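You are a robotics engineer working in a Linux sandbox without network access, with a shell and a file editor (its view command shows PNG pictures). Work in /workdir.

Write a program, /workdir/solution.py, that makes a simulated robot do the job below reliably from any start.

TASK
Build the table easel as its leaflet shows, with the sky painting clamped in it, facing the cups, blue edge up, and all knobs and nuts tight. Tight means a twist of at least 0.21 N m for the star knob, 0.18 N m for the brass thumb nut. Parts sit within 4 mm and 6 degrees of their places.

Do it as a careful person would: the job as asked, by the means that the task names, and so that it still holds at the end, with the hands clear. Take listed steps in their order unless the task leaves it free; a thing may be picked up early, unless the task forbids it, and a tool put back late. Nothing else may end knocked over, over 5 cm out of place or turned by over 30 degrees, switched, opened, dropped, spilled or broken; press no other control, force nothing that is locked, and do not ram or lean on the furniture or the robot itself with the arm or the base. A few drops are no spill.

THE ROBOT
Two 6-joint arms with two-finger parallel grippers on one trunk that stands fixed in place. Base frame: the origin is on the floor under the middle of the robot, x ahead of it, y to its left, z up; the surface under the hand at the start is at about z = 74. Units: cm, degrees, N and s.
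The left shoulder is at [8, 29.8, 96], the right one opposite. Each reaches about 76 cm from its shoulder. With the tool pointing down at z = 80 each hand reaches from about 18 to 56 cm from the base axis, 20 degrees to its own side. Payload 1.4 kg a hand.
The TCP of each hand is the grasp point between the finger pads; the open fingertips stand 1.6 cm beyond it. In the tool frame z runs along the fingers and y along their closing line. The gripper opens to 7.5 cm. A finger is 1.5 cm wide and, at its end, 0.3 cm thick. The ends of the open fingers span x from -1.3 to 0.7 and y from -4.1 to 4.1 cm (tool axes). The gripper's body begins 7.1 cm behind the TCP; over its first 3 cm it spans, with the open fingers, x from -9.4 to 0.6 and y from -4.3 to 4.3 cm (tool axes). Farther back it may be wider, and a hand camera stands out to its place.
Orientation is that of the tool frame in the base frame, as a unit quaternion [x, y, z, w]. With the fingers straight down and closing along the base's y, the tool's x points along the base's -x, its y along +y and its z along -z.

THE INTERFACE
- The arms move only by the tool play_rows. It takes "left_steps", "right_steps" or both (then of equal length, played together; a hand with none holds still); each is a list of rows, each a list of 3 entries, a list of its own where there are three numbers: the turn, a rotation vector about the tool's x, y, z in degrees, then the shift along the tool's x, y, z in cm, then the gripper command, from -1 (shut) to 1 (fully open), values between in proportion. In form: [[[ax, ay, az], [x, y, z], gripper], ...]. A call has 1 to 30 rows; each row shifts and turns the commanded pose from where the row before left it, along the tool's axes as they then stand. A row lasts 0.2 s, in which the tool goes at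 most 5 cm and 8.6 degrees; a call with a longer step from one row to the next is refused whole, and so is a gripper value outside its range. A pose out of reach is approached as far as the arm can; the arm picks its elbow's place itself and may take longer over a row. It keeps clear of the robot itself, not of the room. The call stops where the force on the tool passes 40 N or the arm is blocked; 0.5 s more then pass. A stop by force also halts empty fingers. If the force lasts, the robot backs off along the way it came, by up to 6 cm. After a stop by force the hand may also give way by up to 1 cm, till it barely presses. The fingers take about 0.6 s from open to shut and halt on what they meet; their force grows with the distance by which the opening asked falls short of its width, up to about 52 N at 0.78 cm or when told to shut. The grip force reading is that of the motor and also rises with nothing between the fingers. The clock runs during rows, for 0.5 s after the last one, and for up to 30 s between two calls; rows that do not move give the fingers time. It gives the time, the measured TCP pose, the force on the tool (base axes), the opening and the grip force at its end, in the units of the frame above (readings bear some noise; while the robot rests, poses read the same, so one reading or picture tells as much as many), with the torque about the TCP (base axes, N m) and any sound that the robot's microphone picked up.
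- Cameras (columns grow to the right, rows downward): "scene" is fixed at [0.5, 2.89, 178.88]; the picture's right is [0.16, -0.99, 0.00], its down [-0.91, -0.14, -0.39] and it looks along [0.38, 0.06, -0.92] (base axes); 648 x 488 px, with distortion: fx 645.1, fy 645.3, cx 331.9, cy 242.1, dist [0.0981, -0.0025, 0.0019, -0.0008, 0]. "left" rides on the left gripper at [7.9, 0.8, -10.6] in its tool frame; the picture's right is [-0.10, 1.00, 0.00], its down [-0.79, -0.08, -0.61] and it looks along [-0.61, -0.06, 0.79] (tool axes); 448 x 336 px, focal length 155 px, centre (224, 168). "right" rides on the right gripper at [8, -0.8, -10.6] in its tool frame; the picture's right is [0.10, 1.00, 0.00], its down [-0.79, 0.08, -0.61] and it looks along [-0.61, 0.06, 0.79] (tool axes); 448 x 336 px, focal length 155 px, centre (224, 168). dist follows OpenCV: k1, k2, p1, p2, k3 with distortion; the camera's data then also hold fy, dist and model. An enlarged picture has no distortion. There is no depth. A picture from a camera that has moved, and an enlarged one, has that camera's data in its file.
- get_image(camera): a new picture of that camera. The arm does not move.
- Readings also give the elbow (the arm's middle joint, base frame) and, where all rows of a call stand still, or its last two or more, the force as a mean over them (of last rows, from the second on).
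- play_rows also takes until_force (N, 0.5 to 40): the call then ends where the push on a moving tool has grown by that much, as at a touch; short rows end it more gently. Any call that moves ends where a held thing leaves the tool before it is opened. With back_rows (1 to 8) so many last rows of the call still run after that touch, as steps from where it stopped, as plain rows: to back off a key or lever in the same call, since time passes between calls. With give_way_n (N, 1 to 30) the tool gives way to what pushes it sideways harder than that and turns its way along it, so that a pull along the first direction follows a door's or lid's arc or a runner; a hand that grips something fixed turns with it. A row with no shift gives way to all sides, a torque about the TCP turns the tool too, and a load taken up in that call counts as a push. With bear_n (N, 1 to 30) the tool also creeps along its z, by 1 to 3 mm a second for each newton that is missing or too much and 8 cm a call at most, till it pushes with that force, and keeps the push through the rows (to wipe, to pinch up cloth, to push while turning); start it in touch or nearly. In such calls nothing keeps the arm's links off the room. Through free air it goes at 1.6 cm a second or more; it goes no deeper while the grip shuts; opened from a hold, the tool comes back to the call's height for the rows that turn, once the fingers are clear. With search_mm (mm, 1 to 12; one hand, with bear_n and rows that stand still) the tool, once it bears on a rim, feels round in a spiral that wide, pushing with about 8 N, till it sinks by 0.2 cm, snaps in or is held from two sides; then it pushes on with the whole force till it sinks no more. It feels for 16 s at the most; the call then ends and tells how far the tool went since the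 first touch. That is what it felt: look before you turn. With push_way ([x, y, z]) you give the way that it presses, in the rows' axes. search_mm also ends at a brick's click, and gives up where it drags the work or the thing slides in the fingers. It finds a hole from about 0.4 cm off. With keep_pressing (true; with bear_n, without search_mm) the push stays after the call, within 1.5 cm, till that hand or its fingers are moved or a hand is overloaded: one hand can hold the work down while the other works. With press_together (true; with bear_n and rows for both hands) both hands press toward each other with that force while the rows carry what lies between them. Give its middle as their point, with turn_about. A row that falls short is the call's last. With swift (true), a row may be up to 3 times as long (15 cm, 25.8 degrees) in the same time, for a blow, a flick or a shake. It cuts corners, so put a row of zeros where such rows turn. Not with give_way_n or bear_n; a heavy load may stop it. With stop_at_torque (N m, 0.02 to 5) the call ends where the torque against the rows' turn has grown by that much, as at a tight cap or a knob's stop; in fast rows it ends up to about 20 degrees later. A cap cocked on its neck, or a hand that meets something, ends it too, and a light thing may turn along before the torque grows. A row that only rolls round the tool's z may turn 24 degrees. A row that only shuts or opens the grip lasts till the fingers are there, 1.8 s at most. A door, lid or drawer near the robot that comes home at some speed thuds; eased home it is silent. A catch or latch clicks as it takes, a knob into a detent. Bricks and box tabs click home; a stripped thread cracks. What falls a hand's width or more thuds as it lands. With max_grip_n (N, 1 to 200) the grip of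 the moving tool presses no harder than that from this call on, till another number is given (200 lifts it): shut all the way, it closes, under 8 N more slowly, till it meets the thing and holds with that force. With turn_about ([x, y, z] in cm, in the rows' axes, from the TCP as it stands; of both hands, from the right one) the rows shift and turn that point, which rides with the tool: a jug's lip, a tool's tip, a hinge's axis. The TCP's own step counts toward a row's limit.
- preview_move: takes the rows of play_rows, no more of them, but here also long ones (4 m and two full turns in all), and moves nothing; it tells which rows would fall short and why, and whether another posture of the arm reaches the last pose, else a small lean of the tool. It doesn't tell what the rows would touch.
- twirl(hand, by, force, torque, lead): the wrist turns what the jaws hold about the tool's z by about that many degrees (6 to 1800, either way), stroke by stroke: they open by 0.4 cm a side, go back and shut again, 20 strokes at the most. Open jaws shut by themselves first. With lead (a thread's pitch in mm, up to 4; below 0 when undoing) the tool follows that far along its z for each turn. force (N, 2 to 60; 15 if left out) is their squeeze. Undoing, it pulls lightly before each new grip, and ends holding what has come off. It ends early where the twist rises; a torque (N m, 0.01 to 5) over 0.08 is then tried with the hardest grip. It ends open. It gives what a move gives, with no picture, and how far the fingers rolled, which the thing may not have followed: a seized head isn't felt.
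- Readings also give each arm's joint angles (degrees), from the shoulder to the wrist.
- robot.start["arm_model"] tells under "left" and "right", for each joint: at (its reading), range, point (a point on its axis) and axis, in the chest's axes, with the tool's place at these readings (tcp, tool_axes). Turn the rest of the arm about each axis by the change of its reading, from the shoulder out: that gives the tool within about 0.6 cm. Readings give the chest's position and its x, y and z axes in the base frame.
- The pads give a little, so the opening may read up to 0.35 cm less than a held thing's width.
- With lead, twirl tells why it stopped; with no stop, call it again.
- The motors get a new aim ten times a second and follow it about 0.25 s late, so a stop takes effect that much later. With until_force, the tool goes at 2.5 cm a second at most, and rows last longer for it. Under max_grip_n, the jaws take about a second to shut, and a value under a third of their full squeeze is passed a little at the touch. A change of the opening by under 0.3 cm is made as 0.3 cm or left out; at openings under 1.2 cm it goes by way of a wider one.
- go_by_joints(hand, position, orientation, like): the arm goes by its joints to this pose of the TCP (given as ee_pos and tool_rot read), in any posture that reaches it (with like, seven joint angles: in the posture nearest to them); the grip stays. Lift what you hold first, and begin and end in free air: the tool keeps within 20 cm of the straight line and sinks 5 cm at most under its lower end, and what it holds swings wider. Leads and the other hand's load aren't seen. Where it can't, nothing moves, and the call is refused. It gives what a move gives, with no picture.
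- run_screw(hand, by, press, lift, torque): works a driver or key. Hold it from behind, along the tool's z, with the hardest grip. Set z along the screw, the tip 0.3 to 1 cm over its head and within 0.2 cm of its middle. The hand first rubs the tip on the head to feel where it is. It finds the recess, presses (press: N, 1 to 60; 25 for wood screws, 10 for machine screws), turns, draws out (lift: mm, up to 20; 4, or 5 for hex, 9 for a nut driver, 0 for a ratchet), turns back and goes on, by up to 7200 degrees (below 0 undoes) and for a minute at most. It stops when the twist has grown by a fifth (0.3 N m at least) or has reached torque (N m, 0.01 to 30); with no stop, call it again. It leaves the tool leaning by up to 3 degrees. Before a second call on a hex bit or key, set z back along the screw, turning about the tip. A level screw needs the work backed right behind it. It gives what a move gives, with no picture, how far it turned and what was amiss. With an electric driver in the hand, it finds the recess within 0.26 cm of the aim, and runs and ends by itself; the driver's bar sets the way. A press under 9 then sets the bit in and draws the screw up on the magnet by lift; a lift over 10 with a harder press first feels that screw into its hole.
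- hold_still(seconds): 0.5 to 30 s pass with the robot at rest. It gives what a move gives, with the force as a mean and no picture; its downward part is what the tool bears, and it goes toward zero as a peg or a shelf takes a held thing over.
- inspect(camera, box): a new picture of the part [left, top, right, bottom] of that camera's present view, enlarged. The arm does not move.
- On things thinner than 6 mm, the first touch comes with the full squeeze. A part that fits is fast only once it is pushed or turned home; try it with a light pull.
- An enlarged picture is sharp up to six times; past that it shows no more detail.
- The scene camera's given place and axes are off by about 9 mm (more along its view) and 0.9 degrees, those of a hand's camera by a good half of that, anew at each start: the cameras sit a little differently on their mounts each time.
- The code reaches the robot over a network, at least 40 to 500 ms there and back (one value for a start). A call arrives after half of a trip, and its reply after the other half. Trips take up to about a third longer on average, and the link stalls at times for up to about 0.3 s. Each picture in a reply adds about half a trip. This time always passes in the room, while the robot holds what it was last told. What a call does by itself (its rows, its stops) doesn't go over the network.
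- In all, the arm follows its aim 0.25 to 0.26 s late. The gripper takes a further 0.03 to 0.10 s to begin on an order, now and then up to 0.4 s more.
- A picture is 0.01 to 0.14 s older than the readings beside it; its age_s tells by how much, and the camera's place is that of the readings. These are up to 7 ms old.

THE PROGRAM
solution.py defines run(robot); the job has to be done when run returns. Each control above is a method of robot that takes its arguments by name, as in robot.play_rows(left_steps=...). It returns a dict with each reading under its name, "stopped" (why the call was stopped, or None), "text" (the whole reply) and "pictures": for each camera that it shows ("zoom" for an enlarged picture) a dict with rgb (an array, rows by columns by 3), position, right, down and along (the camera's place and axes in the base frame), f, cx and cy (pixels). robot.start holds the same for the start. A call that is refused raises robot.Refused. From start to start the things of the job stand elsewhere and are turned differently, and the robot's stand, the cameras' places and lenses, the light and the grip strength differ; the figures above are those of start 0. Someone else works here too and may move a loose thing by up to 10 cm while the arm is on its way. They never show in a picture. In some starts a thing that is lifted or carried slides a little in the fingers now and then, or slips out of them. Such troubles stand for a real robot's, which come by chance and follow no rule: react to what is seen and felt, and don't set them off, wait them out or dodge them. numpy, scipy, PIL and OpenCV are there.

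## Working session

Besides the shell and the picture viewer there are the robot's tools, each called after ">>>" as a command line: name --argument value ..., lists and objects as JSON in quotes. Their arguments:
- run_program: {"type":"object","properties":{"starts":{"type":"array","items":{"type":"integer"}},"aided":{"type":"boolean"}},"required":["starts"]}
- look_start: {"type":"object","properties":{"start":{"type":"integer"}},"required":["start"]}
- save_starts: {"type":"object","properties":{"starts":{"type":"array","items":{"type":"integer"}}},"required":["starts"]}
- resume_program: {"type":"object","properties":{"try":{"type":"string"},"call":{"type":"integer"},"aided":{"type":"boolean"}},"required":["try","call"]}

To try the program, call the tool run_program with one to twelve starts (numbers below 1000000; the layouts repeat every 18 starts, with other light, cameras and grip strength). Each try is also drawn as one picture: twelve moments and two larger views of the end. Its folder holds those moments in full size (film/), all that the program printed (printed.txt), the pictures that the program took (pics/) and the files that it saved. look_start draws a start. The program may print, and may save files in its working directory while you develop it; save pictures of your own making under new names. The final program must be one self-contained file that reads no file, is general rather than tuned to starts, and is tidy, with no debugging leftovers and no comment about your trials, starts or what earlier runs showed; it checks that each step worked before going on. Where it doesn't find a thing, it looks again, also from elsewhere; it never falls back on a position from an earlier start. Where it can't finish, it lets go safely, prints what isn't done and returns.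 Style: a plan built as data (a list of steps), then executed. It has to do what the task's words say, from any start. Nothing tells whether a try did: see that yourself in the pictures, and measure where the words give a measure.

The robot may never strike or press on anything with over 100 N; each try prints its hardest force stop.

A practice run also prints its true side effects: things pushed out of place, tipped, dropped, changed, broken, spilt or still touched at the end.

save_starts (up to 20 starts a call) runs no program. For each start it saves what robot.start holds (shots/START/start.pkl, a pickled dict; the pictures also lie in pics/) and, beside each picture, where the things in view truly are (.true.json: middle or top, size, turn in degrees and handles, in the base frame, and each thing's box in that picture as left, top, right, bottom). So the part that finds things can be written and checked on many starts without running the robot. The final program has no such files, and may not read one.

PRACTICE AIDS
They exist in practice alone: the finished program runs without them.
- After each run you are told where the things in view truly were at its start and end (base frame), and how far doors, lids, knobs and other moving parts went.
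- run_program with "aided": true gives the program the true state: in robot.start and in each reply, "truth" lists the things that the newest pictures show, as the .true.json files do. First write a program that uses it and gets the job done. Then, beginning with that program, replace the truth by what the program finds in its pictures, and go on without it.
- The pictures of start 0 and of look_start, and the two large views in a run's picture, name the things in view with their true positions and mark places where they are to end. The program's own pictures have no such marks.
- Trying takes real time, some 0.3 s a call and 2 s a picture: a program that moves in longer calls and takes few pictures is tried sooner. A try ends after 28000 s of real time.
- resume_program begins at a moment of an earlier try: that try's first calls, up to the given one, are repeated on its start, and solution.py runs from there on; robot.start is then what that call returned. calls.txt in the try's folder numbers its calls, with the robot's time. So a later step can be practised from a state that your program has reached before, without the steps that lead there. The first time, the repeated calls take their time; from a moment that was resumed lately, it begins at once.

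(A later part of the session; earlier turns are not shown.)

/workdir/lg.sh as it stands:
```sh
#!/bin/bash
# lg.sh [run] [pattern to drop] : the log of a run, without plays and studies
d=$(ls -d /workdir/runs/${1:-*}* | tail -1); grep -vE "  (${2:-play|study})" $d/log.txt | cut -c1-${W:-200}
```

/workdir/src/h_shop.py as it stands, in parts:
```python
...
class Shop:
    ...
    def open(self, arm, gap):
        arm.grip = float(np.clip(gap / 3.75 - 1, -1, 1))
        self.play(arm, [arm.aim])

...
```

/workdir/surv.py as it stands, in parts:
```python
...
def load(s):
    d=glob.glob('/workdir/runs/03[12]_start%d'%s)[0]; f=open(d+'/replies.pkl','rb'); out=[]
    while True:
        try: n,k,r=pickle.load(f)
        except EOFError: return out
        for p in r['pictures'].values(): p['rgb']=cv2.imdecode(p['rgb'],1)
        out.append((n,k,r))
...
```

View /workdir/runs/033_start56/film.png

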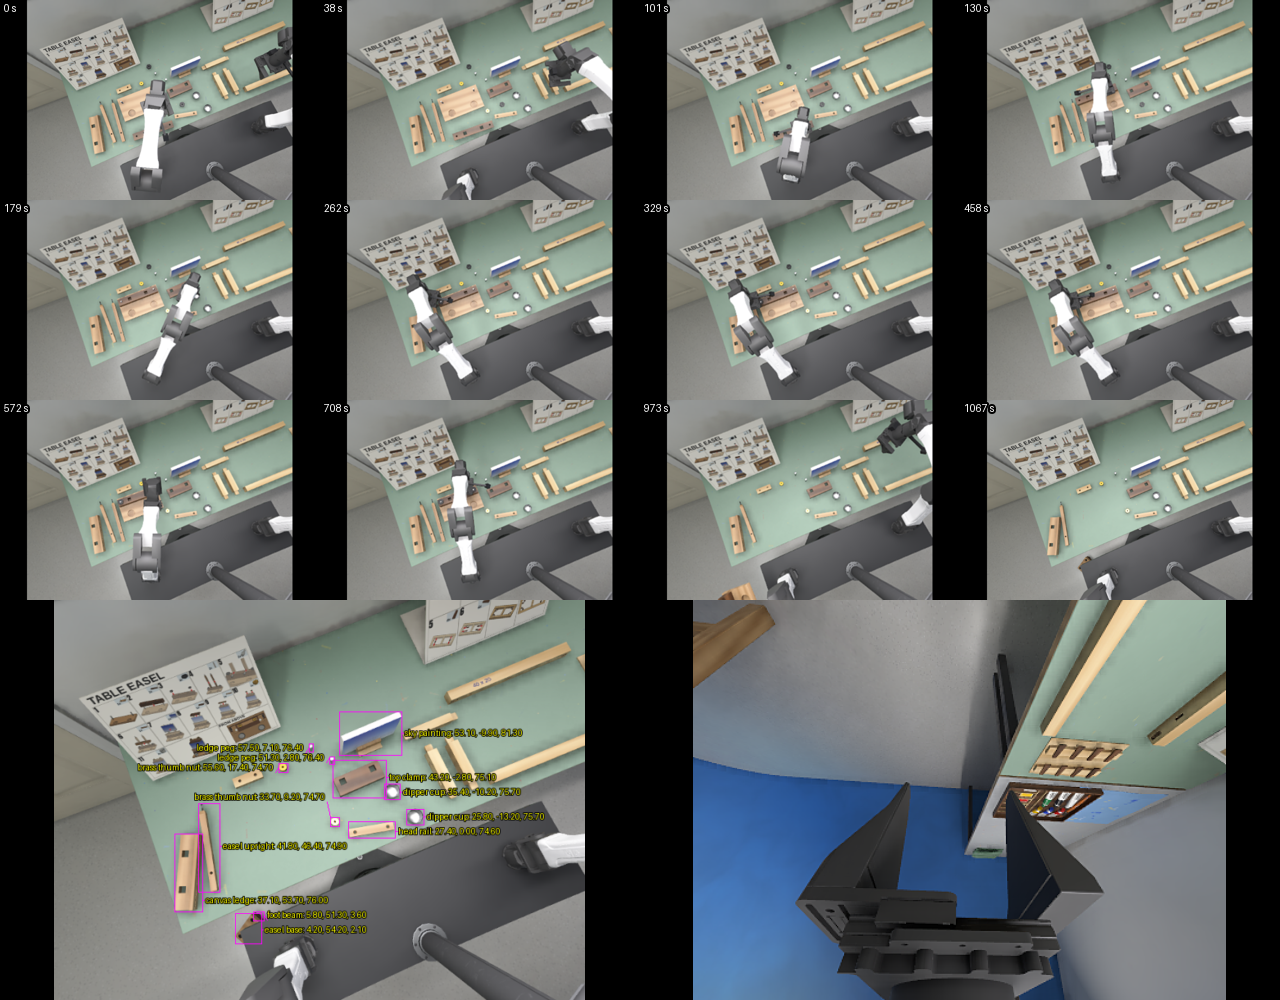

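```bash
cd /workdir && W=250 ./lg.sh 033_start56 study | awk '$1>=872 && $1<=892 || $1>=917 && $1<=975' | cut -c1-260; echo; W=170 ./lg.sh 033_start63 | awk '/STEP 6/{p=1} p' | head -120
```

```text
 872 #398   play l 6  [44.12 20.26 90.24] F [0.5, -0.2, 0.6] M [0.03, 0.08, -0.01] gap 1.71 
 872 #400 seen 5.01 [-0.3  -0.21  5.01] [-1.   0.4  0. ] [38.14 21.89 74.  ] [  0.   0. -50.]
 875 #401   play l 10  [44.15 20.34 89.21] F [1.1, -0.6, -1.5] M [0.01, 0.03, 0.03] gap 1.71 
 878 #402   play l 10  [44.35 19.91 89.22] F [0.6, -1.8, -0.9] M [0.04, 0.02, 0.02] gap 1.71 
 880 #403   play l 10  [44.28 20.   89.13] F [-0.7, 1.6, -1.0] M [-0.02, 0.02, -0.01] gap 1.71 
 880 #405 seen 3.88 [ 0.09 -0.07  3.88] [-0.5 -0.1 -0.2] [38.12 21.88 74.  ] [  0.   0. -50.]
 880 #405 align [ 0.05 -0.07  0.04] [ 0.2  0.5 -0. ]
 884 #406   play l 12  [44.56 20.36 88.69] F [-2.8, -2.2, 5.1] M [-0.11, 0.23, 0.15] gap 1.71 
 884 #406 entry [0. 0.] 2.8 3.4821272802305145 [-0.01  0.73  3.48] [ 1.6 -0.3  0.9]
 890 #407   play l 3 {'bear_n': 5, 'search_mm': 4, 'push_way': [0.949, 0.003, 0.317]} [44.44 20.23 86.94] F [-1.2, 0.7, 1.2] M [0.04, -0.05, 0.08] gap 1.71 the left tool went since the first touch: [-0.14, -0.08, -1.79] | stopped in row 3 (left hand)
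 890 #407 felt 1.7863573329727132 [0.04 0.86 1.79] [ 3.4 -0.6  0.6]
 890 #409 seen 1.84 [0.1  0.77 1.84] [ 4.  -0.8  0.1] [38.17 21.87 74.  ] [  0.    0.  -49.6]
 918 #437   play l 11 {'until_force': 12} [44.76 20.64 86.91] F [-2.4, 1.2, -0.2] M [0.14, -0.24, 0.09] gap 1.71 stopped in row 4 (left hand): the force on the tool changed by as much as was asked; the commanded pose now lies on the row's line, as fa
 918 #437 down stopped in row 4 (left hand): the force  1.6039232320038934 [0.09 0.41 1.6 ] [ 1.2 -0.9  0.7]
 918 #439 seen 1.61 [0.09 0.41 1.61] [ 1.3 -0.9  1. ] [38.32 22.06 74.  ] [  0.    0.  -49.9]
 920 #440   play l 8  [44.45 20.24 89.07] F [0.5, 0.4, -9.9] M [-0.11, -0.37, 0.04] gap 1.71 
 920 #440 TROUBLE mount the upright does not go home
 920 #440 choose upright 1.4 left 1
 921 #441   play l 1  [44.7  20.26 90.16] F [0.7, 0.5, -10.1] M [-0.22, -0.36, 0.03] gap 1.71 
 921 #443 TROUBLE mount the base is not where it was
 929 #444   play l 30  [  6.52  59.61 108.99] F [0.4, -0.8, -10.9] M [0.52, -0.28, 0.06] gap 1.74 
 930 #445   play l 1  [  5.76  59.36 109.39] F [0.5, 0.7, -8.5] M [0.43, -0.27, 0.0] gap 1.74 
 930 #451 again base 0.0 [38.32 21.95 74.  ] [  0.    0.  -49.9] [38.31 22.05 74.  ] [  0.    0.  -49.9]
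 938 #452   play r 15  [ 30.98 -44.58  96.33] F [1.1, -0.3, 2.1] M [0.06, -0.02, -0.01] gap 7.5 
 938 #453 again base 0.0 [38.31 22.06 74.  ] [  0.    0.  -49.9] [38.31 22.05 74.  ] [  0.    0.  -49.9]
 942 #454   play r 13  [ 32.69 -30.03  95.07] F [0.8, -1.1, 0.6] M [-0.04, 0.03, 0.01] gap 7.5 
 942 #455 again base 0.0 [38.32 22.05 74.  ] [  0.    0.  -49.9] [38.31 22.05 74.  ] [  0.    0.  -49.9]
 946 #456   play r 11  [ 41.92 -21.98  97.42] F [-3.2, -1.1, -1.0] M [-0.03, 0.02, 0.02] gap 7.5 
 946 #457 again base 0.0 [39.2  22.18 74.  ] [  0.    0.  -48.2] [38.31 22.05 74.  ] [  0.    0.  -49.9]
 950 #458   play r 13  [31.1  -3.18 95.26] F [-0.7, -1.0, -0.1] M [-0.05, -0.07, 0.03] gap 7.5 
 950 #459 again base 0.0 [38.33 22.04 74.  ] [  0.    0.  -49.9] [38.31 22.05 74.  ] [  0.    0.  -49.9]
 955 #460   play r 16  [38.44 -2.12 96.9 ] F [-3.6, -4.6, -2.3] M [0.04, 0.01, -0.01] gap 7.5 
 955 #461 again base 0.0 [38.32 22.05 74.  ] [  0.    0.  -49.9] [38.31 22.05 74.  ] [  0.    0.  -49.9]
 962 #462   play r 27  [  6.62 -60.51 108.22] F [0.5, 1.2, -3.5] M [-0.01, 0.03, 0.0] gap 7.5 
 962 #468 again base 0.0 [38.3  22.05 74.  ] [  0.    0.  -49.9] [38.31 22.05 74.  ] [  0.    0.  -49.9]
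 969 #469   play r 13  [ 31.65 -37.52  98.42] F [0.9, -0.7, 2.2] M [-0.01, -0.02, 0.01] gap 7.5 
 969 #470 again base 0.0 [38.32 22.05 74.  ] [  0.    0.  -49.9] [38.31 22.05 74.  ] [  0.    0.  -49.9]
 973 #471   play r 15  [ 45.09 -38.1  100.3 ] F [-4.2, 1.5, -2.5] M [-0.05, 0.02, 0.0] gap 7.5 
 973 #472 again base 0.0 [38.29 22.06 74.  ] [  0.    0.  -49.6] [38.31 22.05 74.  ] [  0.    0.  -49.9]

 720 #300 STEP 6 face_easel  cpu 58 real 576
 720 #300 place [44. 12. 74.] [  0.   0. -80.] 44.4 53.7 [ 1.2  2.7  7.4  3.2 13.2  4.2  5.3  4.2  0.6  0.6  2.4  2.6]
 720 #300 place [42. 16. 74.] [  0.   0. -80.] 48.4 59.5 [ 1.4  2.6  7.4  2.6 40. ]
 720 #300 place [42. 14. 74.] [  0.   0. -90.] 50.4 73.0 [ 1.8  2.3  7.5  2.7  9.   3.9 40. ]
 720 #300 shift base left 0 [44. 12. 74.] [  0.   0. -80.]
 733 #305 align [ 0.04  0.05 -0.03] [-0.1 -0.  -0.4]
 742 #309 lifted [ 0.05 -0.04  0.05] [-0.1 -0.2  0.2]
 752 #313 align [ 0.09 -0.03  0.3 ] [-0.  -0.1  0.1]
 758 #316 align [ 0.06 -0.03  0.02] [ 0.1 -0.1 -0. ]
 765 #320 STEP 7 lay_ready  cpu 62 real 615
 765 #320 relay peg 12.5 5.6
 765 #320 shift peg right 7 [42. -9. 74.] [ 0.  0. 30.]
 793 #331 align [-0.   -0.03  0.05] [-0.  -0.1 -0.1]
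 802 #336 lifted [0.11 0.02 0.01] [ 0.1 -0.7  0. ]
 810 #340 align [ 0.05 -0.04 -0.85] [ 0.   0.7 -0. ]
 815 #343 align [-0.15  0.06 -0.02] [-0.1 -0.1 -0. ]
 823 #348 relay ledge inf 6.1
 823 #348 shift ledge left 6 [42. 51. 74.] [0. 0. 0.]
 844 #355 align [0.04 0.05 0.08] [-0.2  0.2  0. ]
 853 #359 lifted [-0.02  0.02  0.07] [ 0.4 -0.2  0.2]
 859 #362 align [-0.02  0.03 -0.18] [-0.4 -0.4 -0.1]
 866 #366 relay clamp inf 6.7
 866 #366 shift clamp right 1 [ 51. -18.  74.] [  0.   0. -45.]
 886 #373 align [-0.15  0.16 -0.06] [ 0.  -0.1  0.3]
 898 #378 lifted [-0.04 -0.01  0.11] [ 0.1 -0.2  0. ]
 909 #382 align [-0.16 -0.14 -0.07] [0.1 0.  0.3]
 916 #386 relay nut inf 1.7
 916 #386 shift nut left 0 [48. -6. 74.] [  0.   0. -60.]
 945 #396 align [0.21 0.2  0.01] [-0.3  0.  -0.1]
 962 #404 lifted [-0.1   0.    0.04] [-0.1 -0.9  0. ]
 972 #408 align [0.07 0.02 0.  ] [-0.3 -0.4 -0.3]
 979 #413 STEP 8 mount right upright cpu 73 real 760
 979 #413 choose upright 1.2 left 2
 996 #419 align [0.04 0.15 0.06] [-0.  -0.  -0.3]
1004 #423 lifted [ 0.01 -0.05 -0.01] [-0.2 -0.  -0.7]
1014 #427 seen 5.16 [ 0.18 -0.49  5.16] [-1.6  0.5 -1.8] [43.84 11.99 74.  ] [  0.    0.  -79.7]
1018 #430 seen 4.8 [-0.25 -0.1   4.8 ] [-0.7  0.6  0.2] [43.83 11.98 74.  ] [  0.    0.  -79.6]
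1018 #430 align [-0.01  0.15  0.01] [-0.3  0.7  0.5]
1022 #433 seen 4.05 [ 0.02 -0.01  4.05] [-0.1 -0.1 -0.2] [43.83 11.99 74.  ] [  0.    0.  -79.6]
1022 #433 align [-0.1   0.01 -0.01] [ 0.2  0.1 -0.1]
1027 #434 entry [0. 0.] 2.8 3.5339436091945373 [0.01 0.41 3.53] [ 1.6 -0.5  0.8]
1044 #435 felt 3.380334975066347 [0.39 0.16 3.38] [ 3.3 -0.7  3.8]
1044 #437 seen 3.57 [-0.03  0.3   3.57] [ 3.5 -0.7  4. ] [43.76 11.63 74.  ] [  0.    0.  -79.9]
1056 #443 seen 3.6 [ 0.07 -0.26  3.6 ] [-0.7  0.6 -0.2] [43.74 11.75 74.  ] [  0.    0.  -79.9]
1056 #443 align [ 0.36 -0.17 -0.08] [0.1 0.7 0.7]
1066 #448 seen 3.67 [ 0.77 -0.28  3.67] [-0.2 -1.  -1.4] [43.8  11.83 74.  ] [  0.    0.  -79.8]
1066 #448 align [ 0.32 -0.57 -0.2 ] [ 1.5  0.3 -0.7]
1079 #452 entry [0. 0.] 2.8 3.449095019164133 [-0.14  0.32  3.45] [ 1.1 -0.   0.8]
1097 #453 felt 3.3770456354441194 [0.4  0.14 3.38] [3.2 0.5 4.2]
1097 #455 seen 3.52 [0.   0.2  3.52] [2.9 1.3 5.5] [43.7  11.66 74.  ] [  0.    0.  -80.7]
1112 #460 TROUBLE mount the left hand falls short
1112 #460 choose upright 1.2 left 2
1113 #463 seen 4.85 [0.54 0.23 4.85] [ 2.2 -0.4 -0.5] [43.71 11.81 74.  ] [  0.    0.  -81.1]
1120 #467 seen 3.86 [-0.13  0.08  3.86] [-0.4  0.1 -0.1] [43.66 11.76 74.  ] [  0.    0.  -80.9]
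1120 #467 align [0.05 0.11 0.16] [0.  0.4 0.1]
1124 #470 seen 3.95 [ 0.02 -0.05  3.95] [-0.1  0.  -0.2] [43.68 11.77 74.  ] [  0.    0.  -80.8]
1124 #470 align [ 0.01 -0.02 -0.03] [0.2 0.1 0.1]
1129 #471 entry [0. 0.] 2.8 3.4923900923013917 [0.26 0.46 3.49] [ 1.3 -1.2  0.8]
1146 #472 felt 3.3616906153201285 [0.91 1.06 3.36] [ 4.2 -4.1  1.3]
1146 #474 seen 3.76 [ 1.03 -0.03  3.76] [-1.6 -4.7  1.4] [43.72 11.88 74.  ] [  0.    0.  -81.3]
1158 #480 seen 3.64 [-0.17 -0.07  3.64] [-0.3  0.8 -0.5] [43.7  11.86 74.  ] [  0.    0.  -81.1]
1158 #480 align [0.31 0.06 0.01] [0.4 0.3 0.8]
1168 #485 seen 3.69 [-0.22 -0.17  3.69] [-0.6  0.6  0. ] [43.71 11.89 74.  ] [  0.    0.  -81.1]
1168 #485 align [ 0.25  0.13 -0.04] [-0.1  0.6  0.6]
1181 #489 entry [0. 0.] 2.8 3.519559134163501 [-0.03  0.3   3.52] [ 1.1 -0.3  0.8]
1198 #490 felt 3.5581423170877713 [0.42 0.3  3.56] [ 3.5 -0.9  6.4]
1198 #492 seen 3.6 [-0.11  0.45  3.6 ] [ 3.4 -0.9  4.8] [43.47 11.26 74.  ] [  0.    0.  -79.5]
1211 #498 seen 3.46 [-0.22 -0.32  3.46] [-1.   1.3  0.6] [43.6 11.5 74. ] [  0.   0. -80.]
1211 #498 align [ 0.49  0.01 -0.11] [-0.8  1.   1.3]
1221 #503 seen 3.84 [ 0.41 -0.24  3.84] [-0.3 -0.3 -0.6] [43.62 11.54 74.  ] [  0.   0. -80.]
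1221 #503 align [ 0.12 -0.35 -0.18] [ 0.7  0.3 -0.2]
1234 #507 entry [-0.   -0.11] 2.8 3.5472512710148862 [0.4  0.33 3.55] [ 1.1 -1.6  0.2]
1251 #508 felt 3.511584459125146 [1.34 0.4  3.51] [ 3.6 -4.8  1.6]
1251 #510 seen 3.65 [1.15 0.43 3.65] [ 3.5 -4.7  3.4] [43.77 11.52 74.  ] [  0.    0.  -81.8]
1263 #516 seen 3.61 [ 0.12 -0.26  3.61] [-0.   0.7 -0.8] [43.76 11.7  74.  ] [  0.    0.  -81.3]
1263 #516 align [ 0.36 -0.21 -0.22] [ 0.7 -0.   0.8]
1275 #520 TROUBLE mount the left hand falls short
1275 #520 choose upright 1.2 left 2
1276 #523 seen 4.73 [-0.37  0.21  4.73] [0.8 0.9 0.3] [43.76 11.72 74.  ] [  0.    0.  -81.1]
1286 #528 seen 4.01 [ 0.12 -0.08  4.01] [ 0.1  0.1 -0.5] [43.76 11.74 74.  ] [  0.    0.  -80.9]
1286 #528 align [-0.05 -0.12 -0.1 ] [ 0.5 -0.1  0.1]
1290 #531 seen 3.88 [-0.07 -0.04  3.88] [-0.2  0.1 -0.2] [43.75 11.72 74.  ] [  0.    0.  -80.8]
1290 #531 align [0.07 0.05 0.  ] [0.2 0.2 0.2]
1295 #532 entry [0. 0.] 2.8 3.4651399782598844 [0.24 0.36 3.47] [ 1.4 -1.4  0.2]
1312 #533 felt 3.4285872052625024 [1.07 0.78 3.43] [ 4.3 -5.   0.4]
1312 #535 seen 3.62 [0.85 0.62 3.62] [ 4.3 -5.3  0.4] [43.93 11.58 74.  ] [  0.    0.  -80.6]
1324 #541 seen 3.58 [-0.09 -0.13  3.58] [-0.8  1.2 -0.6] [43.85 11.6  74.  ] [  0.    0.  -80.5]
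1324 #541 align [ 0.36 -0.09  0.03] [0.4 0.7 1.3]
1334 #546 seen 3.52 [-0.39 -0.18  3.52] [-0.8  1.4  0. ] [43.82 11.59 74.  ] [  0.    0.  -80.5]
1334 #546 align [0.42 0.17 0.01] [-0.2  0.8  1.4]
1347 #550 entry [0. 0.] 2.8 3.521617563833601 [0.38 0.42 3.52] [ 1.2 -1.6  0.4]
1364 #551 felt 3.4975843195609997 [1.04 0.88 3.5 ] [ 3.7 -4.7 -0.1]
1364 #553 seen 3.6 [0.84 0.51 3.6 ] [ 3.5 -4.9 -1.4] [44.04 11.34 74.  ] [  0.    0.  -79.1]
1379 #558 TROUBLE mount the left hand falls short
1379 #558 choose upright 1.2 left 2
1380 #561 seen 4.78 [-0.03 -0.99  4.78] [-4.3  1.3  0.7] [44.04 11.56 74.  ] [  0.    0.  -79.9]
1384 #564 seen 4.72 [-0.35  0.04  4.72] [-0.3  1.   0.4] [44.02 11.56 74.  ] [  0.   0. -80.]
1384 #564 align [0.07 0.18 0.09] [-0.5  0.3  1. ]
1388 #567 seen 3.87 [0.03 0.18 3.87] [-0.3 -0.  -0.1] [43.92 11.55 74.  ] [  0.    0.  -79.8]
1388 #567 align [ 0.06 -0.03  0.24] [ 0.1  0.3 -0. ]
1392 #570 seen 3.96 [-0.03 -0.02  3.96] [-0.2 -0.2 -0. ] [43.86 11.55 74.  ] [  0.    0.  -79.8]
1392 #570 align [-0.01  0.06  0.01] [ 0.   0.2 -0.2]
1397 #571 entry [0. 0.] 2.8 3.4225790548740633 [-0.05  0.24  3.42] [ 0.9 -0.4  0.7]
1414 #572 felt 3.299295443578842 [0.11 0.45 3.3 ] [ 5.9 -1.5  1.2]
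1414 #574 seen 3.33 [0.05 0.58 3.33] [ 6.  -1.4  2.8] [43.8  11.77 74.  ] [  0.    0.  -81.1]
1427 #580 seen 3.41 [-0.24 -0.26  3.41] [-1.   1.3 -0.8] [43.75 11.73 74.  ] [  0.    0.  -80.9]
1427 #580 align [ 0.54  0.05 -0.08] [0.7 0.9 1.4]
1434 #584 seen 3.9 [-0.11 -0.05  3.9 ] [-0.1  0.2 -0.3] [43.76 11.69 74.  ] [  0.    0.  -80.6]
1434 #584 align [ 0.05  0.08 -0.03] [0.3 0.1 0.3]
1438 #585 entry [0. 0.] 2.8 3.328822067209259 [0.36 0.21 3.33] [ 1.1 -1.5  0.2]
1456 #586 felt 3.3096107227928258 [1.13 0.77 3.31] [ 4.1 -5.9  1.5]
1456 #588 seen 3.51 [1.2  0.75 3.51] [ 4.2 -6.2  1.4] [43.74 11.77 74.  ] [  0.    0.  -80.5]
1470 #593 TROUBLE mount the left hand falls short
1470 #593 choose upright 1.2 left 2
1471 #596 seen 4.83 [-0.29 -0.45  4.83] [-2.1  1.  -0.1] [43.79 11.74 74.  ] [  0.    0.  -80.6]
1481 #601 seen 3.86 [-0.17  0.08  3.86] [-0.3  0.3  0.1] [43.75 11.71 74.  ] [  0.    0.  -80.5]
1481 #601 align [0.08 0.12 0.14] [-0.2  0.3  0.3]
1485 #604 seen 3.9 [-0.06 -0.05  3.9 ] [-0.3  0.1 -0.1] [43.74 11.69 74.  ] [  0.    0.  -80.4]
1485 #604 align [0.05 0.05 0.  ] [0.1 0.3 0.1]
1490 #605 entry [0. 0.] 2.8 3.504283627202625 [0.31 0.35 3.5 ] [ 1.2 -1.4  0.2]
```

```bash
cd /workdir && W=170 ./lg.sh 033_start62 | awk '/STEP 6/{p=1} p' | grep -v place | head -60; W=170 ./lg.sh 033_start66 | grep -E "STEP|TROUBLE|nut|peg" | head -40
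```

```text
 772 #344 STEP 6 face_easel  cpu 61 real 603
 772 #344 shift base left 0 [40. 12. 74.] [  0.   0. -60.]
 796 #350 align [ 0.09 -0.02  0.15] [0.  0.2 0.1]
 804 #354 lifted [-0.03  0.01  0.12] [-0.  -0.2  0.1]
 810 #357 align [-0.11  0.17  0.  ] [-0.4 -0.   0. ]
 816 #361 STEP 7 lay_ready  cpu 73 real 643
 816 #361 relay peg inf inf
 816 #361 relay ledge inf 2.2
 816 #361 shift ledge left 6 [33. 48. 74.] [  0.   0. -15.]
 834 #368 align [-0.23  0.07 -0.03] [-0.  -0.   0.1]
 847 #374 lifted [0.05 0.   0.05] [ 0.2 -0.1  0.1]
 853 #377 align [-0.05 -0.04 -0.2 ] [-0.3 -0.5 -0. ]
 859 #381 relay nut inf 0.8
 859 #381 shift nut left 0 [33. -3. 74.] [  0.   0. -45.]
 880 #391 TROUBLE lay_ready the nut is not where it was
 892 #399 again nut 0.77 [53.2  0.4 74. ] [ 0.  0. -0.] [53.34  0.44 74.  ] [ 0.  0. -0.]
 899 #401 again nut 0.75 [53.46  0.43 74.  ] [ 0.  0. -0.] [53.34  0.44 74.  ] [ 0.  0. -0.]
 904 #403 again nut 0.75 [53.46  0.43 74.  ] [ 0.  0. -0.] [53.34  0.44 74.  ] [ 0.  0. -0.]
 908 #405 again nut 0.75 [53.46  0.43 74.  ] [ 0.  0. -0.] [53.34  0.44 74.  ] [ 0.  0. -0.]
 912 #407 again nut 0.77 [53.46  0.43 74.  ] [0. 0. 0.] [53.34  0.44 74.  ] [ 0.  0. -0.]
 917 #409 again nut 0.81 [53.33  0.49 74.  ] [ 0.  0. -0.] [53.34  0.44 74.  ] [ 0.  0. -0.]
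 917 #409 relay peg inf inf
 917 #409 relay nut inf 0.8
 917 #409 shift nut left 0 [33. -3. 74.] [  0.   0. -45.]
 931 #417 TROUBLE lay_ready the nut is not where it was
 943 #425 again nut 0.77 [53.2  0.4 74. ] [ 0.  0. -0.] [53.34  0.49 74.  ] [0. 0. 0.]
 951 #427 again nut 0.75 [53.47  0.44 74.  ] [ 0.  0. -0.] [53.34  0.49 74.  ] [0. 0. 0.]
 955 #429 again nut 0.74 [53.47  0.43 74.  ] [ 0.  0. -0.] [53.34  0.49 74.  ] [0. 0. 0.]
 959 #431 again nut 0.73 [53.47  0.44 74.  ] [ 0.  0. -0.] [53.34  0.49 74.  ] [0. 0. 0.]
 963 #433 again nut 0.75 [53.47  0.44 74.  ] [ 0.  0. -0.] [53.34  0.49 74.  ] [0. 0. 0.]
 968 #435 again nut 0.84 [53.31  0.51 74.  ] [ 0.  0. -0.] [53.34  0.49 74.  ] [0. 0. 0.]
 968 #435 relay peg inf inf
 968 #435 relay nut inf 0.8
 968 #435 shift nut left 0 [33. -3. 74.] [  0.   0. -45.]
 985 #444 TROUBLE lay_ready the nut is not where it was
 996 #452 again nut 0.91 [53.2  0.4 74. ] [0. 0. 0.] [52.93  0.56 74.  ] [ 0.  0. -0.]
 996 #452 relay peg inf inf
 996 #452 relay nut inf 0.8
 996 #452 shift nut left 0 [33. -3. 74.] [  0.   0. -45.]
1022 #462 TROUBLE lay_ready the nut is not where it was
1031 #470 again nut 0.76 [53.2  0.4 74. ] [ 0.  0. -0.] [53.48  0.39 74.  ] [0. 0. 0.]
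1039 #472 again nut 0.74 [53.48  0.44 74.  ] [ 0.  0. -0.] [53.48  0.39 74.  ] [0. 0. 0.]
1043 #474 again nut 0.74 [53.48  0.44 74.  ] [ 0.  0. -0.] [53.48  0.39 74.  ] [0. 0. 0.]
1047 #476 again nut 0.73 [53.48  0.43 74.  ] [ 0.  0. -0.] [53.48  0.39 74.  ] [0. 0. 0.]
1051 #478 again nut 0.76 [53.48  0.44 74.  ] [0. 0. 0.] [53.48  0.39 74.  ] [0. 0. 0.]
1056 #480 again nut 0.85 [53.32  0.51 74.  ] [ 0.  0. -0.] [53.48  0.39 74.  ] [0. 0. 0.]
1056 #480 relay peg inf inf
1056 #480 relay nut inf 0.8
1056 #480 shift nut left 0 [33. -3. 74.] [  0.   0. -45.]
1073 #489 TROUBLE lay_ready the nut is not where it was
1073 #489 END cpu 111 real 828
   0 #0 STEP 0 survey  cpu 0 real 0
  62 #18 find nut 0.83 [55.01 13.26 74.  ] [ 0.  0. -0.]
  62 #18 find nut 0.72 [52.08  0.37 74.  ] [0. 0. 0.]
  62 #18 find peg 0.84 [60.27 -3.57 74.  ] [ 0.  0. -0.]
  62 #18 find peg 0.43 [ 37.5  -27.07  74.  ] [0. 0. 0.]
  62 #18 find nut 0.59 [54.92 13.8  74.  ] [ 0.  0. -0.]
  62 #18 find peg 0.52 [28.7  14.35 74.  ] [ 0.  0. -0.]
 118 #32 find nut 0.68 [53.99 -7.13 74.  ] [0. 0. 0.]
 118 #32 find peg 0.43 [ 27.23 -18.17  74.  ] [0. 0. 0.]
 118 #32 find nut 0.62 [54.   -7.18 74.  ] [0. 0. 0.]
 118 #32 find nut 0.58 [52.    2.57 74.  ] [ 0.  0. -0.]
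 118 #32 find peg 0.31 [16.97  7.23 74.  ] [0. 0. 0.]
 118 #32 TROUBLE survey not found: nut, peg, peg
 190 #52 find nut 0.72 [52.08  1.71 74.  ] [0. 0. 0.]
 190 #52 find peg 0.28 [16.67 42.43 74.  ] [ 0.  0. -0.]
 190 #52 find nut 0.71 [55.03 14.51 74.  ] [ 0.  0. -0.]
 190 #52 find nut 0.68 [52.1  1.6 74. ] [ 0.  0. -0.]
 190 #52 find peg 0.31 [17.21 41.91 74.  ] [0. 0. 0.]
 254 #68 find nut 0.69 [55.09 14.71 74.  ] [ 0.  0. -0.]
 254 #68 find peg 0.47 [ 27.29 -19.01  74.  ] [ 0.  0. -0.]
 254 #68 find nut 0.68 [55.08 14.71 74.  ] [ 0.  0. -0.]
 254 #68 find nut 0.64 [52.19  1.71 74.  ] [0. 0. 0.]
 254 #68 find peg 0.28 [ 16.89 -41.18  74.  ] [0. 0. 0.]
 254 #68 TROUBLE survey not found: peg, peg
 331 #90 find nut 0.73 [54.98 14.55 74.  ] [ 0.  0. -0.]
 331 #90 find peg 0.38 [ 37.48 -25.58  74.  ] [0. 0. 0.]
 331 #90 find nut 0.72 [54.98 14.52 74.  ] [ 0.  0. -0.]
 331 #90 find nut 0.68 [52.06  1.59 74.  ] [ 0.  0. -0.]
 331 #90 find peg 0.3 [ 17.14 -44.49  74.  ] [ 0.  0. -0.]
 396 #106 find nut 0.7 [52.12  1.98 74.  ] [ 0.  0. -0.]
 396 #106 find peg 0.45 [ 27.27 -18.86  74.  ] [ 0.  0. -0.]
 396 #106 find nut 0.69 [52.09  1.93 74.  ] [ 0.  0. -0.]
 396 #106 find nut 0.67 [55.03 14.83 74.  ] [0. 0. 0.]
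 396 #106 find peg 0.27 [17.12 41.6  74.  ] [ 0.  0. -0.]
 396 #106 TROUBLE survey not found: peg, peg
 473 #128 find nut 0.72 [54.97 14.48 74.  ] [ 0.  0. -0.]
 473 #128 find peg 0.44 [16.82  4.59 74.  ] [ 0.  0. -0.]
 473 #128 find nut 0.66 [54.96 14.27 74.  ] [ 0.  0. -0.]
 473 #128 find nut 0.63 [52.03  1.38 74.  ] [0. 0. 0.]
 473 #128 find peg 0.46 [16.81 -3.83 74.  ] [0. 0. 0.]
```

```bash
cd /workdir && grep -nE "study|seen|entry" runs/033_start63/log.txt | awk '$2>=1014 && $2<=1050 || $1 ~ /:10[1-4]/' | head -20 | cut -c1-200; cat mont.py; for r in 02[4-9] 030; do grep -hE "entry|felt|down" runs/${r}_start12/log.txt | head -12 | cut -c1-150; echo; done
```

```text
548:1014 #427   study 114 beam 0.98/254 upright 0.93/308 painting 0.83/282 knob 0.41/29 knob 0.71/196
549:1014 #427 seen 5.16 [ 0.18 -0.49  5.16] [-1.6  0.5 -1.8] [43.84 11.99 74.  ] [  0.    0.  -79.7]
551:1018 #430   study 115 beam 0.96/312 upright 0.96/308 painting 0.83/266 knob 0.45/44 knob 0.77/198
552:1018 #430 seen 4.8 [-0.25 -0.1   4.8 ] [-0.7  0.6  0.2] [43.83 11.98 74.  ] [  0.    0.  -79.6]
555:1022 #433   study 116 beam 0.91/423 upright 0.95/304 painting 0.80/240 knob 0.60/55 knob 0.70/181
556:1022 #433 seen 4.05 [ 0.02 -0.01  4.05] [-0.1 -0.1 -0.2] [43.83 11.99 74.  ] [  0.    0.  -79.6]
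559:1027 #434 entry [0. 0.] 2.8 3.5339436091945373 [0.01 0.41 3.53] [ 1.6 -0.5  0.8]
562:1044 #437   study 117 beam 0.91/441 upright 0.59/288 painting 0.44/179 knob 0.52/73 knob 0.68/145
563:1044 #437 seen 3.57 [-0.03  0.3   3.57] [ 3.5 -0.7  4. ] [43.76 11.63 74.  ] [  0.    0.  -79.9]
import sys,glob
from PIL import Image, ImageDraw
def mont(files,out,cols=3,scale=1.0):
    ims=[Image.open(f).convert('RGB') for f in files]
    w=int(max(i.width for i in ims)*scale);h=int(max(i.height for i in ims)*scale)
    rows=(len(ims)+cols-1)//cols
    W=Image.new('RGB',(w*cols,h*rows))
    for k,(im,f) in enumerate(zip(ims,files)):
        if scale!=1: im=im.resize((int(im.width*scale),int(im.height*scale)),Image.LANCZOS)
        d=ImageDraw.Draw(im); d.text((3,3),f.split('/')[-1],fill=(255,255,0))
        W.paste(im,((k%cols)*w,(k//cols)*h))
    W.save(out)
if __name__=='__main__':
    mont(sys.argv[4:],sys.argv[1],int(sys.argv[2]),float(sys.argv[3]))
 823 #558 entry 2.3 2.608486672913969 [-0.18  0.24  2.61] [0.6 0.2 0.5]
 869 #598 entry 2.3 2.590262301244522 [-0.2   0.22  2.59] [0.6 0.3 0. ]
 867 #596 entry 2.9000000000000004 3.2919265664984607 [-0.2   0.24  3.29] [ 0.6  0.7 -0.1]
 872 #597 felt 2.2812783874416454 [-0.15  0.28  2.28] [ 1.8 -0.  -0.6]
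 917 #636 entry 1.7 1.7258497105355388 [-0.04 -0.01  1.71] [-0.2  0.1  0. ]
 964 #674 entry 1.7 1.8308723397729951 [ 0.04 -0.04  1.87] [ 0.1 -0.5  0.1]
 965 #676 entry (0, 0) 1.2999999999999998 1.5494887625477363 [ 0.15 -0.07  1.59] [-0.3 -0.6 -0. ]
 980 #697 entry (0, 0) 1.2999999999999998 1.4771290107023736 [ 0.18 -0.02  1.52] [-0.  -0.4 -0.3]
 987 #705 entry (6.123233995736766e-18, 0.1) 1.2999999999999998 1.347420728016127 [ 0.09 -0.11  1.39] [ 0.1 -0.5 -0.5]
 921 #637 entry (0, 0) 1.8 2.11353107889839 [0.43 0.14 2.07] [ 0.3 -0.8 -0.1]
 945 #663 entry (0, 0) 1.8 1.8590361110679698 [-0.07  0.02  1.82] [ 0.2 -0.   0.1]
 952 #666 down None 0.7883458822451034 [-0.09  0.01  0.75] [-0.1  0.5  0.1]

1092 #746 entry [0. 0.] 16.7 16.70441892746777 [ 0.23  0.05 16.7 ] [-0.2  0.2 -0.1]
1103 #748 down stopped in row 17 (left hand): the force 13.262996728655196 [ 0.43  0.01 13.26] [ 0.4 -1.5 -0.4]
1115 #750 down None 7.979191215490843 [-0.08 -0.13  7.98] [-0.2  0.7 -0.2]
1128 #752 down None 2.8985521549699627 [ 0.11 -0.08  2.9 ] [-0.3  0.3  0.2]
1137 #754 down None -0.12636496136354936 [-0.03  0.13 -0.13] [ 0.1 -0.2 -0.1]
1208 #788 entry [0. 0.] 1.0 0.9194717096924307 [-0.02 -0.09  0.92] [-0.   0.2  0. ]
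1214 #790 down None 0.005215160015723086 [0.21 0.01 0.01] [ 0.1 -0.3 -0.3]
1270 #817 entry [0. 0.] 1.8000000000000007 1.8264994549020486 [0.09 0.04 1.83] [ 0.1 -0.   0.3]
1276 #819 down stopped in row 10 (left hand): the force 0.4154052020629848 [-0.03  0.01  0.42] [ 0.1 -0.5  0. ]
1278 #821 down stopped in row 4 (left hand): the force  0.44758839930621264 [ 0.19 -0.05  0.45] [ 0.  -0.7 -0.2]
1282 #823 down stopped in row 6 (left hand): the force  0.4527769330687761 [ 0.21 -0.02  0.45] [ 0.  -1.  -0.2]
1284 #825 down stopped in row 4 (left hand): the force  0.4576440002120137 [ 0.28 -0.09  0.46] [-0.3 -0.8 -0.2]
```

```bash
cd /workdir && grep -n "def insert" -A75 bak/k_work_old.py | head -120; tail -5 runs/033_start63/calls.txt; grep -n "search_mm" runs/033_start63/calls.txt | head -3 | cut -c1-700
```

```text
213:    def insert(self, arm, seat, spin):
214-        part = arm.load
215-        level = part.kind == "peg"
216-
217-        def mouth():
218-            return box_corners(*(apply(self.site(seat, seat.depth), (0, 0, 0)) + k * MOUTH[part.kind] for k in (-1, 1)))
219-
220-        def goal(out, aside=(0, 0)):
221-            return self.site(seat, out) @ shift(*(trial + aside)) @ spin
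222-
223-        def check(size):
224-            self.jolt(size)
225-            self.look(arm, around and around())
226-            note("seen", round(self.out_of(seat, part), 2), fmt(inv(goal(0)) @ part.T), fmt(self.base.T))
227-            return self.out_of(seat, part)
228-
229-        trial, around = TRIALS[0], mouth if part.kind in MOUTH else None
230-        self.travel(arm, goal(seat.depth + 1.2) @ inv(part.local))
231-        self.doubt.widen(part, IN_HAND)
232-        self.align(arm, lambda: goal(seat.depth + 1.2), around, 0.3)
233-        inside = seat.depth - seat.bite
234-        for trial in TRIALS:
235-            self.align(arm, lambda: goal(seat.depth + 0.35), around)
236-            self.feed(arm, goal, seat.depth + 0.35, inside, 30 if level else 10 + int(3 * seat.bite), 0.25 * level)
237-            note("entry", trial, inside, self.out_of(seat, part), fmt(inv(goal(0)) @ part.T))
238-            if self.out_of(seat, part) > max(inside, 0) + 0.2 and not seat.posts:
239-                way = -inv(arm.tool.T)[:3, :3] @ self.base.T[:3, :3] @ seat.way
240-                self.play(arm, [arm.aim] * 3, bear_n=5, search_mm=4, push_way=way.round(3).tolist())
241-                arm.aim = arm.reading
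242-                note("felt", self.out_of(seat, part), fmt(inv(goal(0)) @ part.T))
243-            out = check(1.0)
244-            if out < max(inside, 0) + (0.45 if level else 0.3):
245-                break
246-            self.glide(arm, shift(*(self.base.T[:3, :3] @ seat.way * (seat.depth + 0.6 - out))) @ arm.tool.T, 0.5)
247-        else:
248-            raise Trouble("the %s does not go in" % part.kind)
249-        trial = TRIALS[0]
250-        for _ in range(10):
251-            if out < 0.2:
252-                return
253-            stop = out - (1.3 if level else 5)
254-            stop = stop if stop > 0.4 else -0.2
255-            if level:
256-                stopped = self.feed(arm, goal, out, stop, 30, 0.2)
257-            else:
258-                arm.aim = arm.reading
259-                stopped = self.feed(arm, goal, out, stop, 6 + int(3 * (out - stop)), until_force=12)
260-            note("down", stopped and stopped[:40], self.out_of(seat, part), fmt(inv(goal(0)) @ part.T))
261-            out = check(0.5)
262-            if stop < 0 and out < 0.35 and not level:
263-                return
264-        raise Trouble("the %s does not go home" % part.kind)
265-
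266-    def release(self, arm, gap, parent, T, doubt):
267-        part = arm.load
268-        self.open(arm, gap)
269-        arm.load, part.parent = None, parent
270-        part.place(T)
271-        self.doubt.reset(part, doubt)
272-
273-    def withdraw(self, arm, far=4.0):
274-        """Draw the open hand off along the freest line."""
275-        T, best = arm.tool.T, (-math.inf, None)
276-        for way in (Z, -T[:3, 2], unit(Z - T[:3, 2]), -unit(T[:3, 2] * (1, 1, 0))):
277-            qs = [arm.joints_for(shift(*(way * d)) @ T, 1) for d in np.linspace(0, far, 5)[1:]]
278-            if min(map(slack, qs)) > 1:
279-                rooms = [arm.room([q], arm.gap, self.obstacles(arm), floor=TABLE - 1) for q in qs]
280-                best = max(best, (min(rooms) + 0.2 * rooms[-1], tuple(way)))
281-        if best[1] is None or self.glide(arm, shift(*(far * np.array(best[1]))) @ T):
282-            raise Trouble("the %s hand can't draw back" % arm.side)
283-
284-    def best_stroke(self, seat, part):
285-        """The arm, grasp and range of turn that serve best for turning a knob or nut on its stud."""
286-        best, obstacles, angles = (0, None), self.fixed_things([part]), np.arange(0, 360, 10)
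287-        for arm, held in itertools.product(self.arms, HANDLING[part.kind].grasps):
288-            tools = np.array([[self.site(seat, out) @ turn(Z, angle) @ held.pose for out in (2.5, 0.1)] for angle in angles])
644 1613.3 s play_rows
645 1616.8 s play_rows
646 1619.7 s play_rows
647 1622.5 s play_rows
648 1624.4 s play_rows
```

```bash
cd /workdir && python mont.py tmp/a.png 1 1.4 runs/033_start63/v116.jpg runs/033_start63/v117.jpg; python - <<'EOF'
import pickle
f=open('/workdir/runs/033_start63/replies.pkl','rb'); n=-1
while True:
    try: a,k,r=pickle.load(f)
    except EOFError: break
    n+=1
    if n in(433,434,435,436): print(n,a,{x:y for x,y in k.items() if 'steps' not in x}); print(r['text'][:900]); print([t for t in r.get('truth',[]) if t['name'] in('easel upright','foot beam')])
EOF
```

```text
433 inspect {'camera': 'left', 'box': [104, 0, 280, 132]}
2.55 times; it has an f, cx and cy of its own
[{'name': 'foot beam', 'centre': [47.7, 12.7, 77.8], 'size': [24.0, 4.0, 3.6], 'yaw': -80.0, 'tilt': 0, 'foot_top_z': [76.0, 79.6]}, {'name': 'easel upright', 'centre': [48.2, 7.7, 93.0], 'size': [1.8, 1.8, 26.2], 'yaw': -78.0, 'tilt': 1, 'foot_top_z': [79.9, 106.1]}, {'name': 'easel upright', 'centre': [40.1, 36.8, 74.9], 'size': [1.8, 1.8, 26.2], 'yaw': -92.0, 'tilt': 90, 'foot_top_z': [74.0, 75.8]}]
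434 play_rows {}
time: 1026.7
left_ee_pos: [47.45, 7.41, 89.19]
left_tool_rot: [-0.077, 0.758, 0.075, 0.643]
left_wrist_force: [-3.1, -0.1, 5.7]
left_torque: [0.01, 0.34, -0.04]
left_finger_gap: 1.74
left_grasp_force: 51.1
left_joint angles: [44.9, 29.8, 0.0, 128.3, -51.2, 146.2, 13.4]
left_elbow: [16.68, 19.31, 118.89]
right_ee_pos: [6.18, -60.19, 108.19]
right_tool_rot: [0.685, 0.699, -0.16, 0.127]
right_wrist_force: [0.2, 0.0, -0.7]
right_torque: [-0.01, -0.02, -0.02]
right_finger_gap: 6.96
right_grasp_force: 0.0
right_joint angles: [-87.9, -1.4, 0.0, 82.8, 75.2, 93.2, 0.2]
right_elbow: [6.09, -31.39, 122.41]
left joints allow a turn about the tool's z of: [130.0, -100.0]
chest position: [-0.02, -0.0, 95.98]
chest axes: [[1.0, 0.0, 0.0002], [0.0, 1.0, 0.0], [-0.0002, 0.0, 1.0]]
[{'name': 'foot beam', 'centre': [47.7, 12.7, 77.8], 'size': [24.0, 4.0, 3.6], 'yaw': -80.0, 'tilt': 0, 'foot_top_z': [76.0, 79.6]}, {'name': 'easel upright', 'centre': [48.3, 7.8, 92.5], 'size': [1.8, 1.8, 26.2], 'yaw': -78.0, 'tilt': 1, 'foot_top_z': [79.4, 105.7]}, {'name': 'easel upright', 'centre': [40.1, 36.8, 74.9], 'size': [1.8, 1.8, 26.2], 'yaw': -92.0, 'tilt': 90, 'foot_top_z': [74.0, 75.8]}]
435 play_rows {'bear_n': 5, 'search_mm': 4, 'push_way': [0.988, 0.016, 0.154]}
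time: 1044.0
left_ee_pos: [46.94, 6.88, 88.98]
left_tool_rot: [-0.097, 0.746, 0.092, 0.652]
left_wrist_force: [-4.4, 4.5, 10.6]
left_mean force: [-1.46, 2.87, 7.4]
left_torque: [0.22, 0.18, -0.11]
left_finger_gap: 1.74
left_grasp_force: 51.3
left_joint angles: [46.9, 32.2, 0.0, 127.0, -53.2, 151.3, 13.5]
left_elbow: [17.0, 18.31, 118.3]
right_ee_pos: [6.17, -60.19, 108.19]
right_tool_rot: [0.685, 0.699, -0.16, 0.127]
right_wrist_force: [-0.6, 0.2, 0.0]
right_mean force: [0.0, -0.04, 0.0]
right_torque: [-0.02, 0.0, -0.02]
right_finger_gap: 6.96
right_grasp_force: 0.0
right_joint angles: [-87.9, -1.4, 0.0, 82.8, 75.2, 93.2, 0.2]
right_elbow: [6.09, -31.39, 122.41]
left joints allow a turn about the tool's z of: [130.0, -100.0]
the left tool went since the first touch: [-0.34, -0.17, -0.11]
chest position: [-0.02, -0.0, 95.98]
chest axes: [[1.0, 0.0, 0.0002], [0.0, 1.0, -0.0001], [-0.0002, 
[{'name': 'foot beam', 'centre': [47.7, 12.7, 77.8], 'size': [24.0, 4.0, 3.6], 'yaw': -80.0, 'tilt': 0, 'foot_top_z': [76.0, 79.6]}, {'name': 'easel upright', 'centre': [47.8, 7.7, 92.6], 'size': [1.8, 1.8, 26.2], 'yaw': -74.0, 'tilt': 4, 'foot_top_z': [79.4, 105.7]}, {'name': 'easel upright', 'centre': [40.1, 36.8, 74.9], 'size': [1.8, 1.8, 26.2], 'yaw': -92.0, 'tilt': 90, 'foot_top_z': [74.0, 75.8]}]
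436 get_image {'camera': 'left'}
taken
[{'name': 'foot beam', 'centre': [47.7, 12.7, 77.8], 'size': [24.0, 4.0, 3.6], 'yaw': -80.0, 'tilt': 0, 'foot_top_z': [76.0, 79.6]}, {'name': 'easel upright', 'centre': [47.8, 7.7, 92.6], 'size': [1.8, 1.8, 26.2], 'yaw': -74.0, 'tilt': 4, 'foot_top_z': [79.4, 105.7]}, {'name': 'easel upright', 'centre': [40.1, 36.8, 74.9], 'size': [1.8, 1.8, 26.2], 'yaw': -92.0, 'tilt': 90, 'foot_top_z': [74.0, 75.8]}]
```

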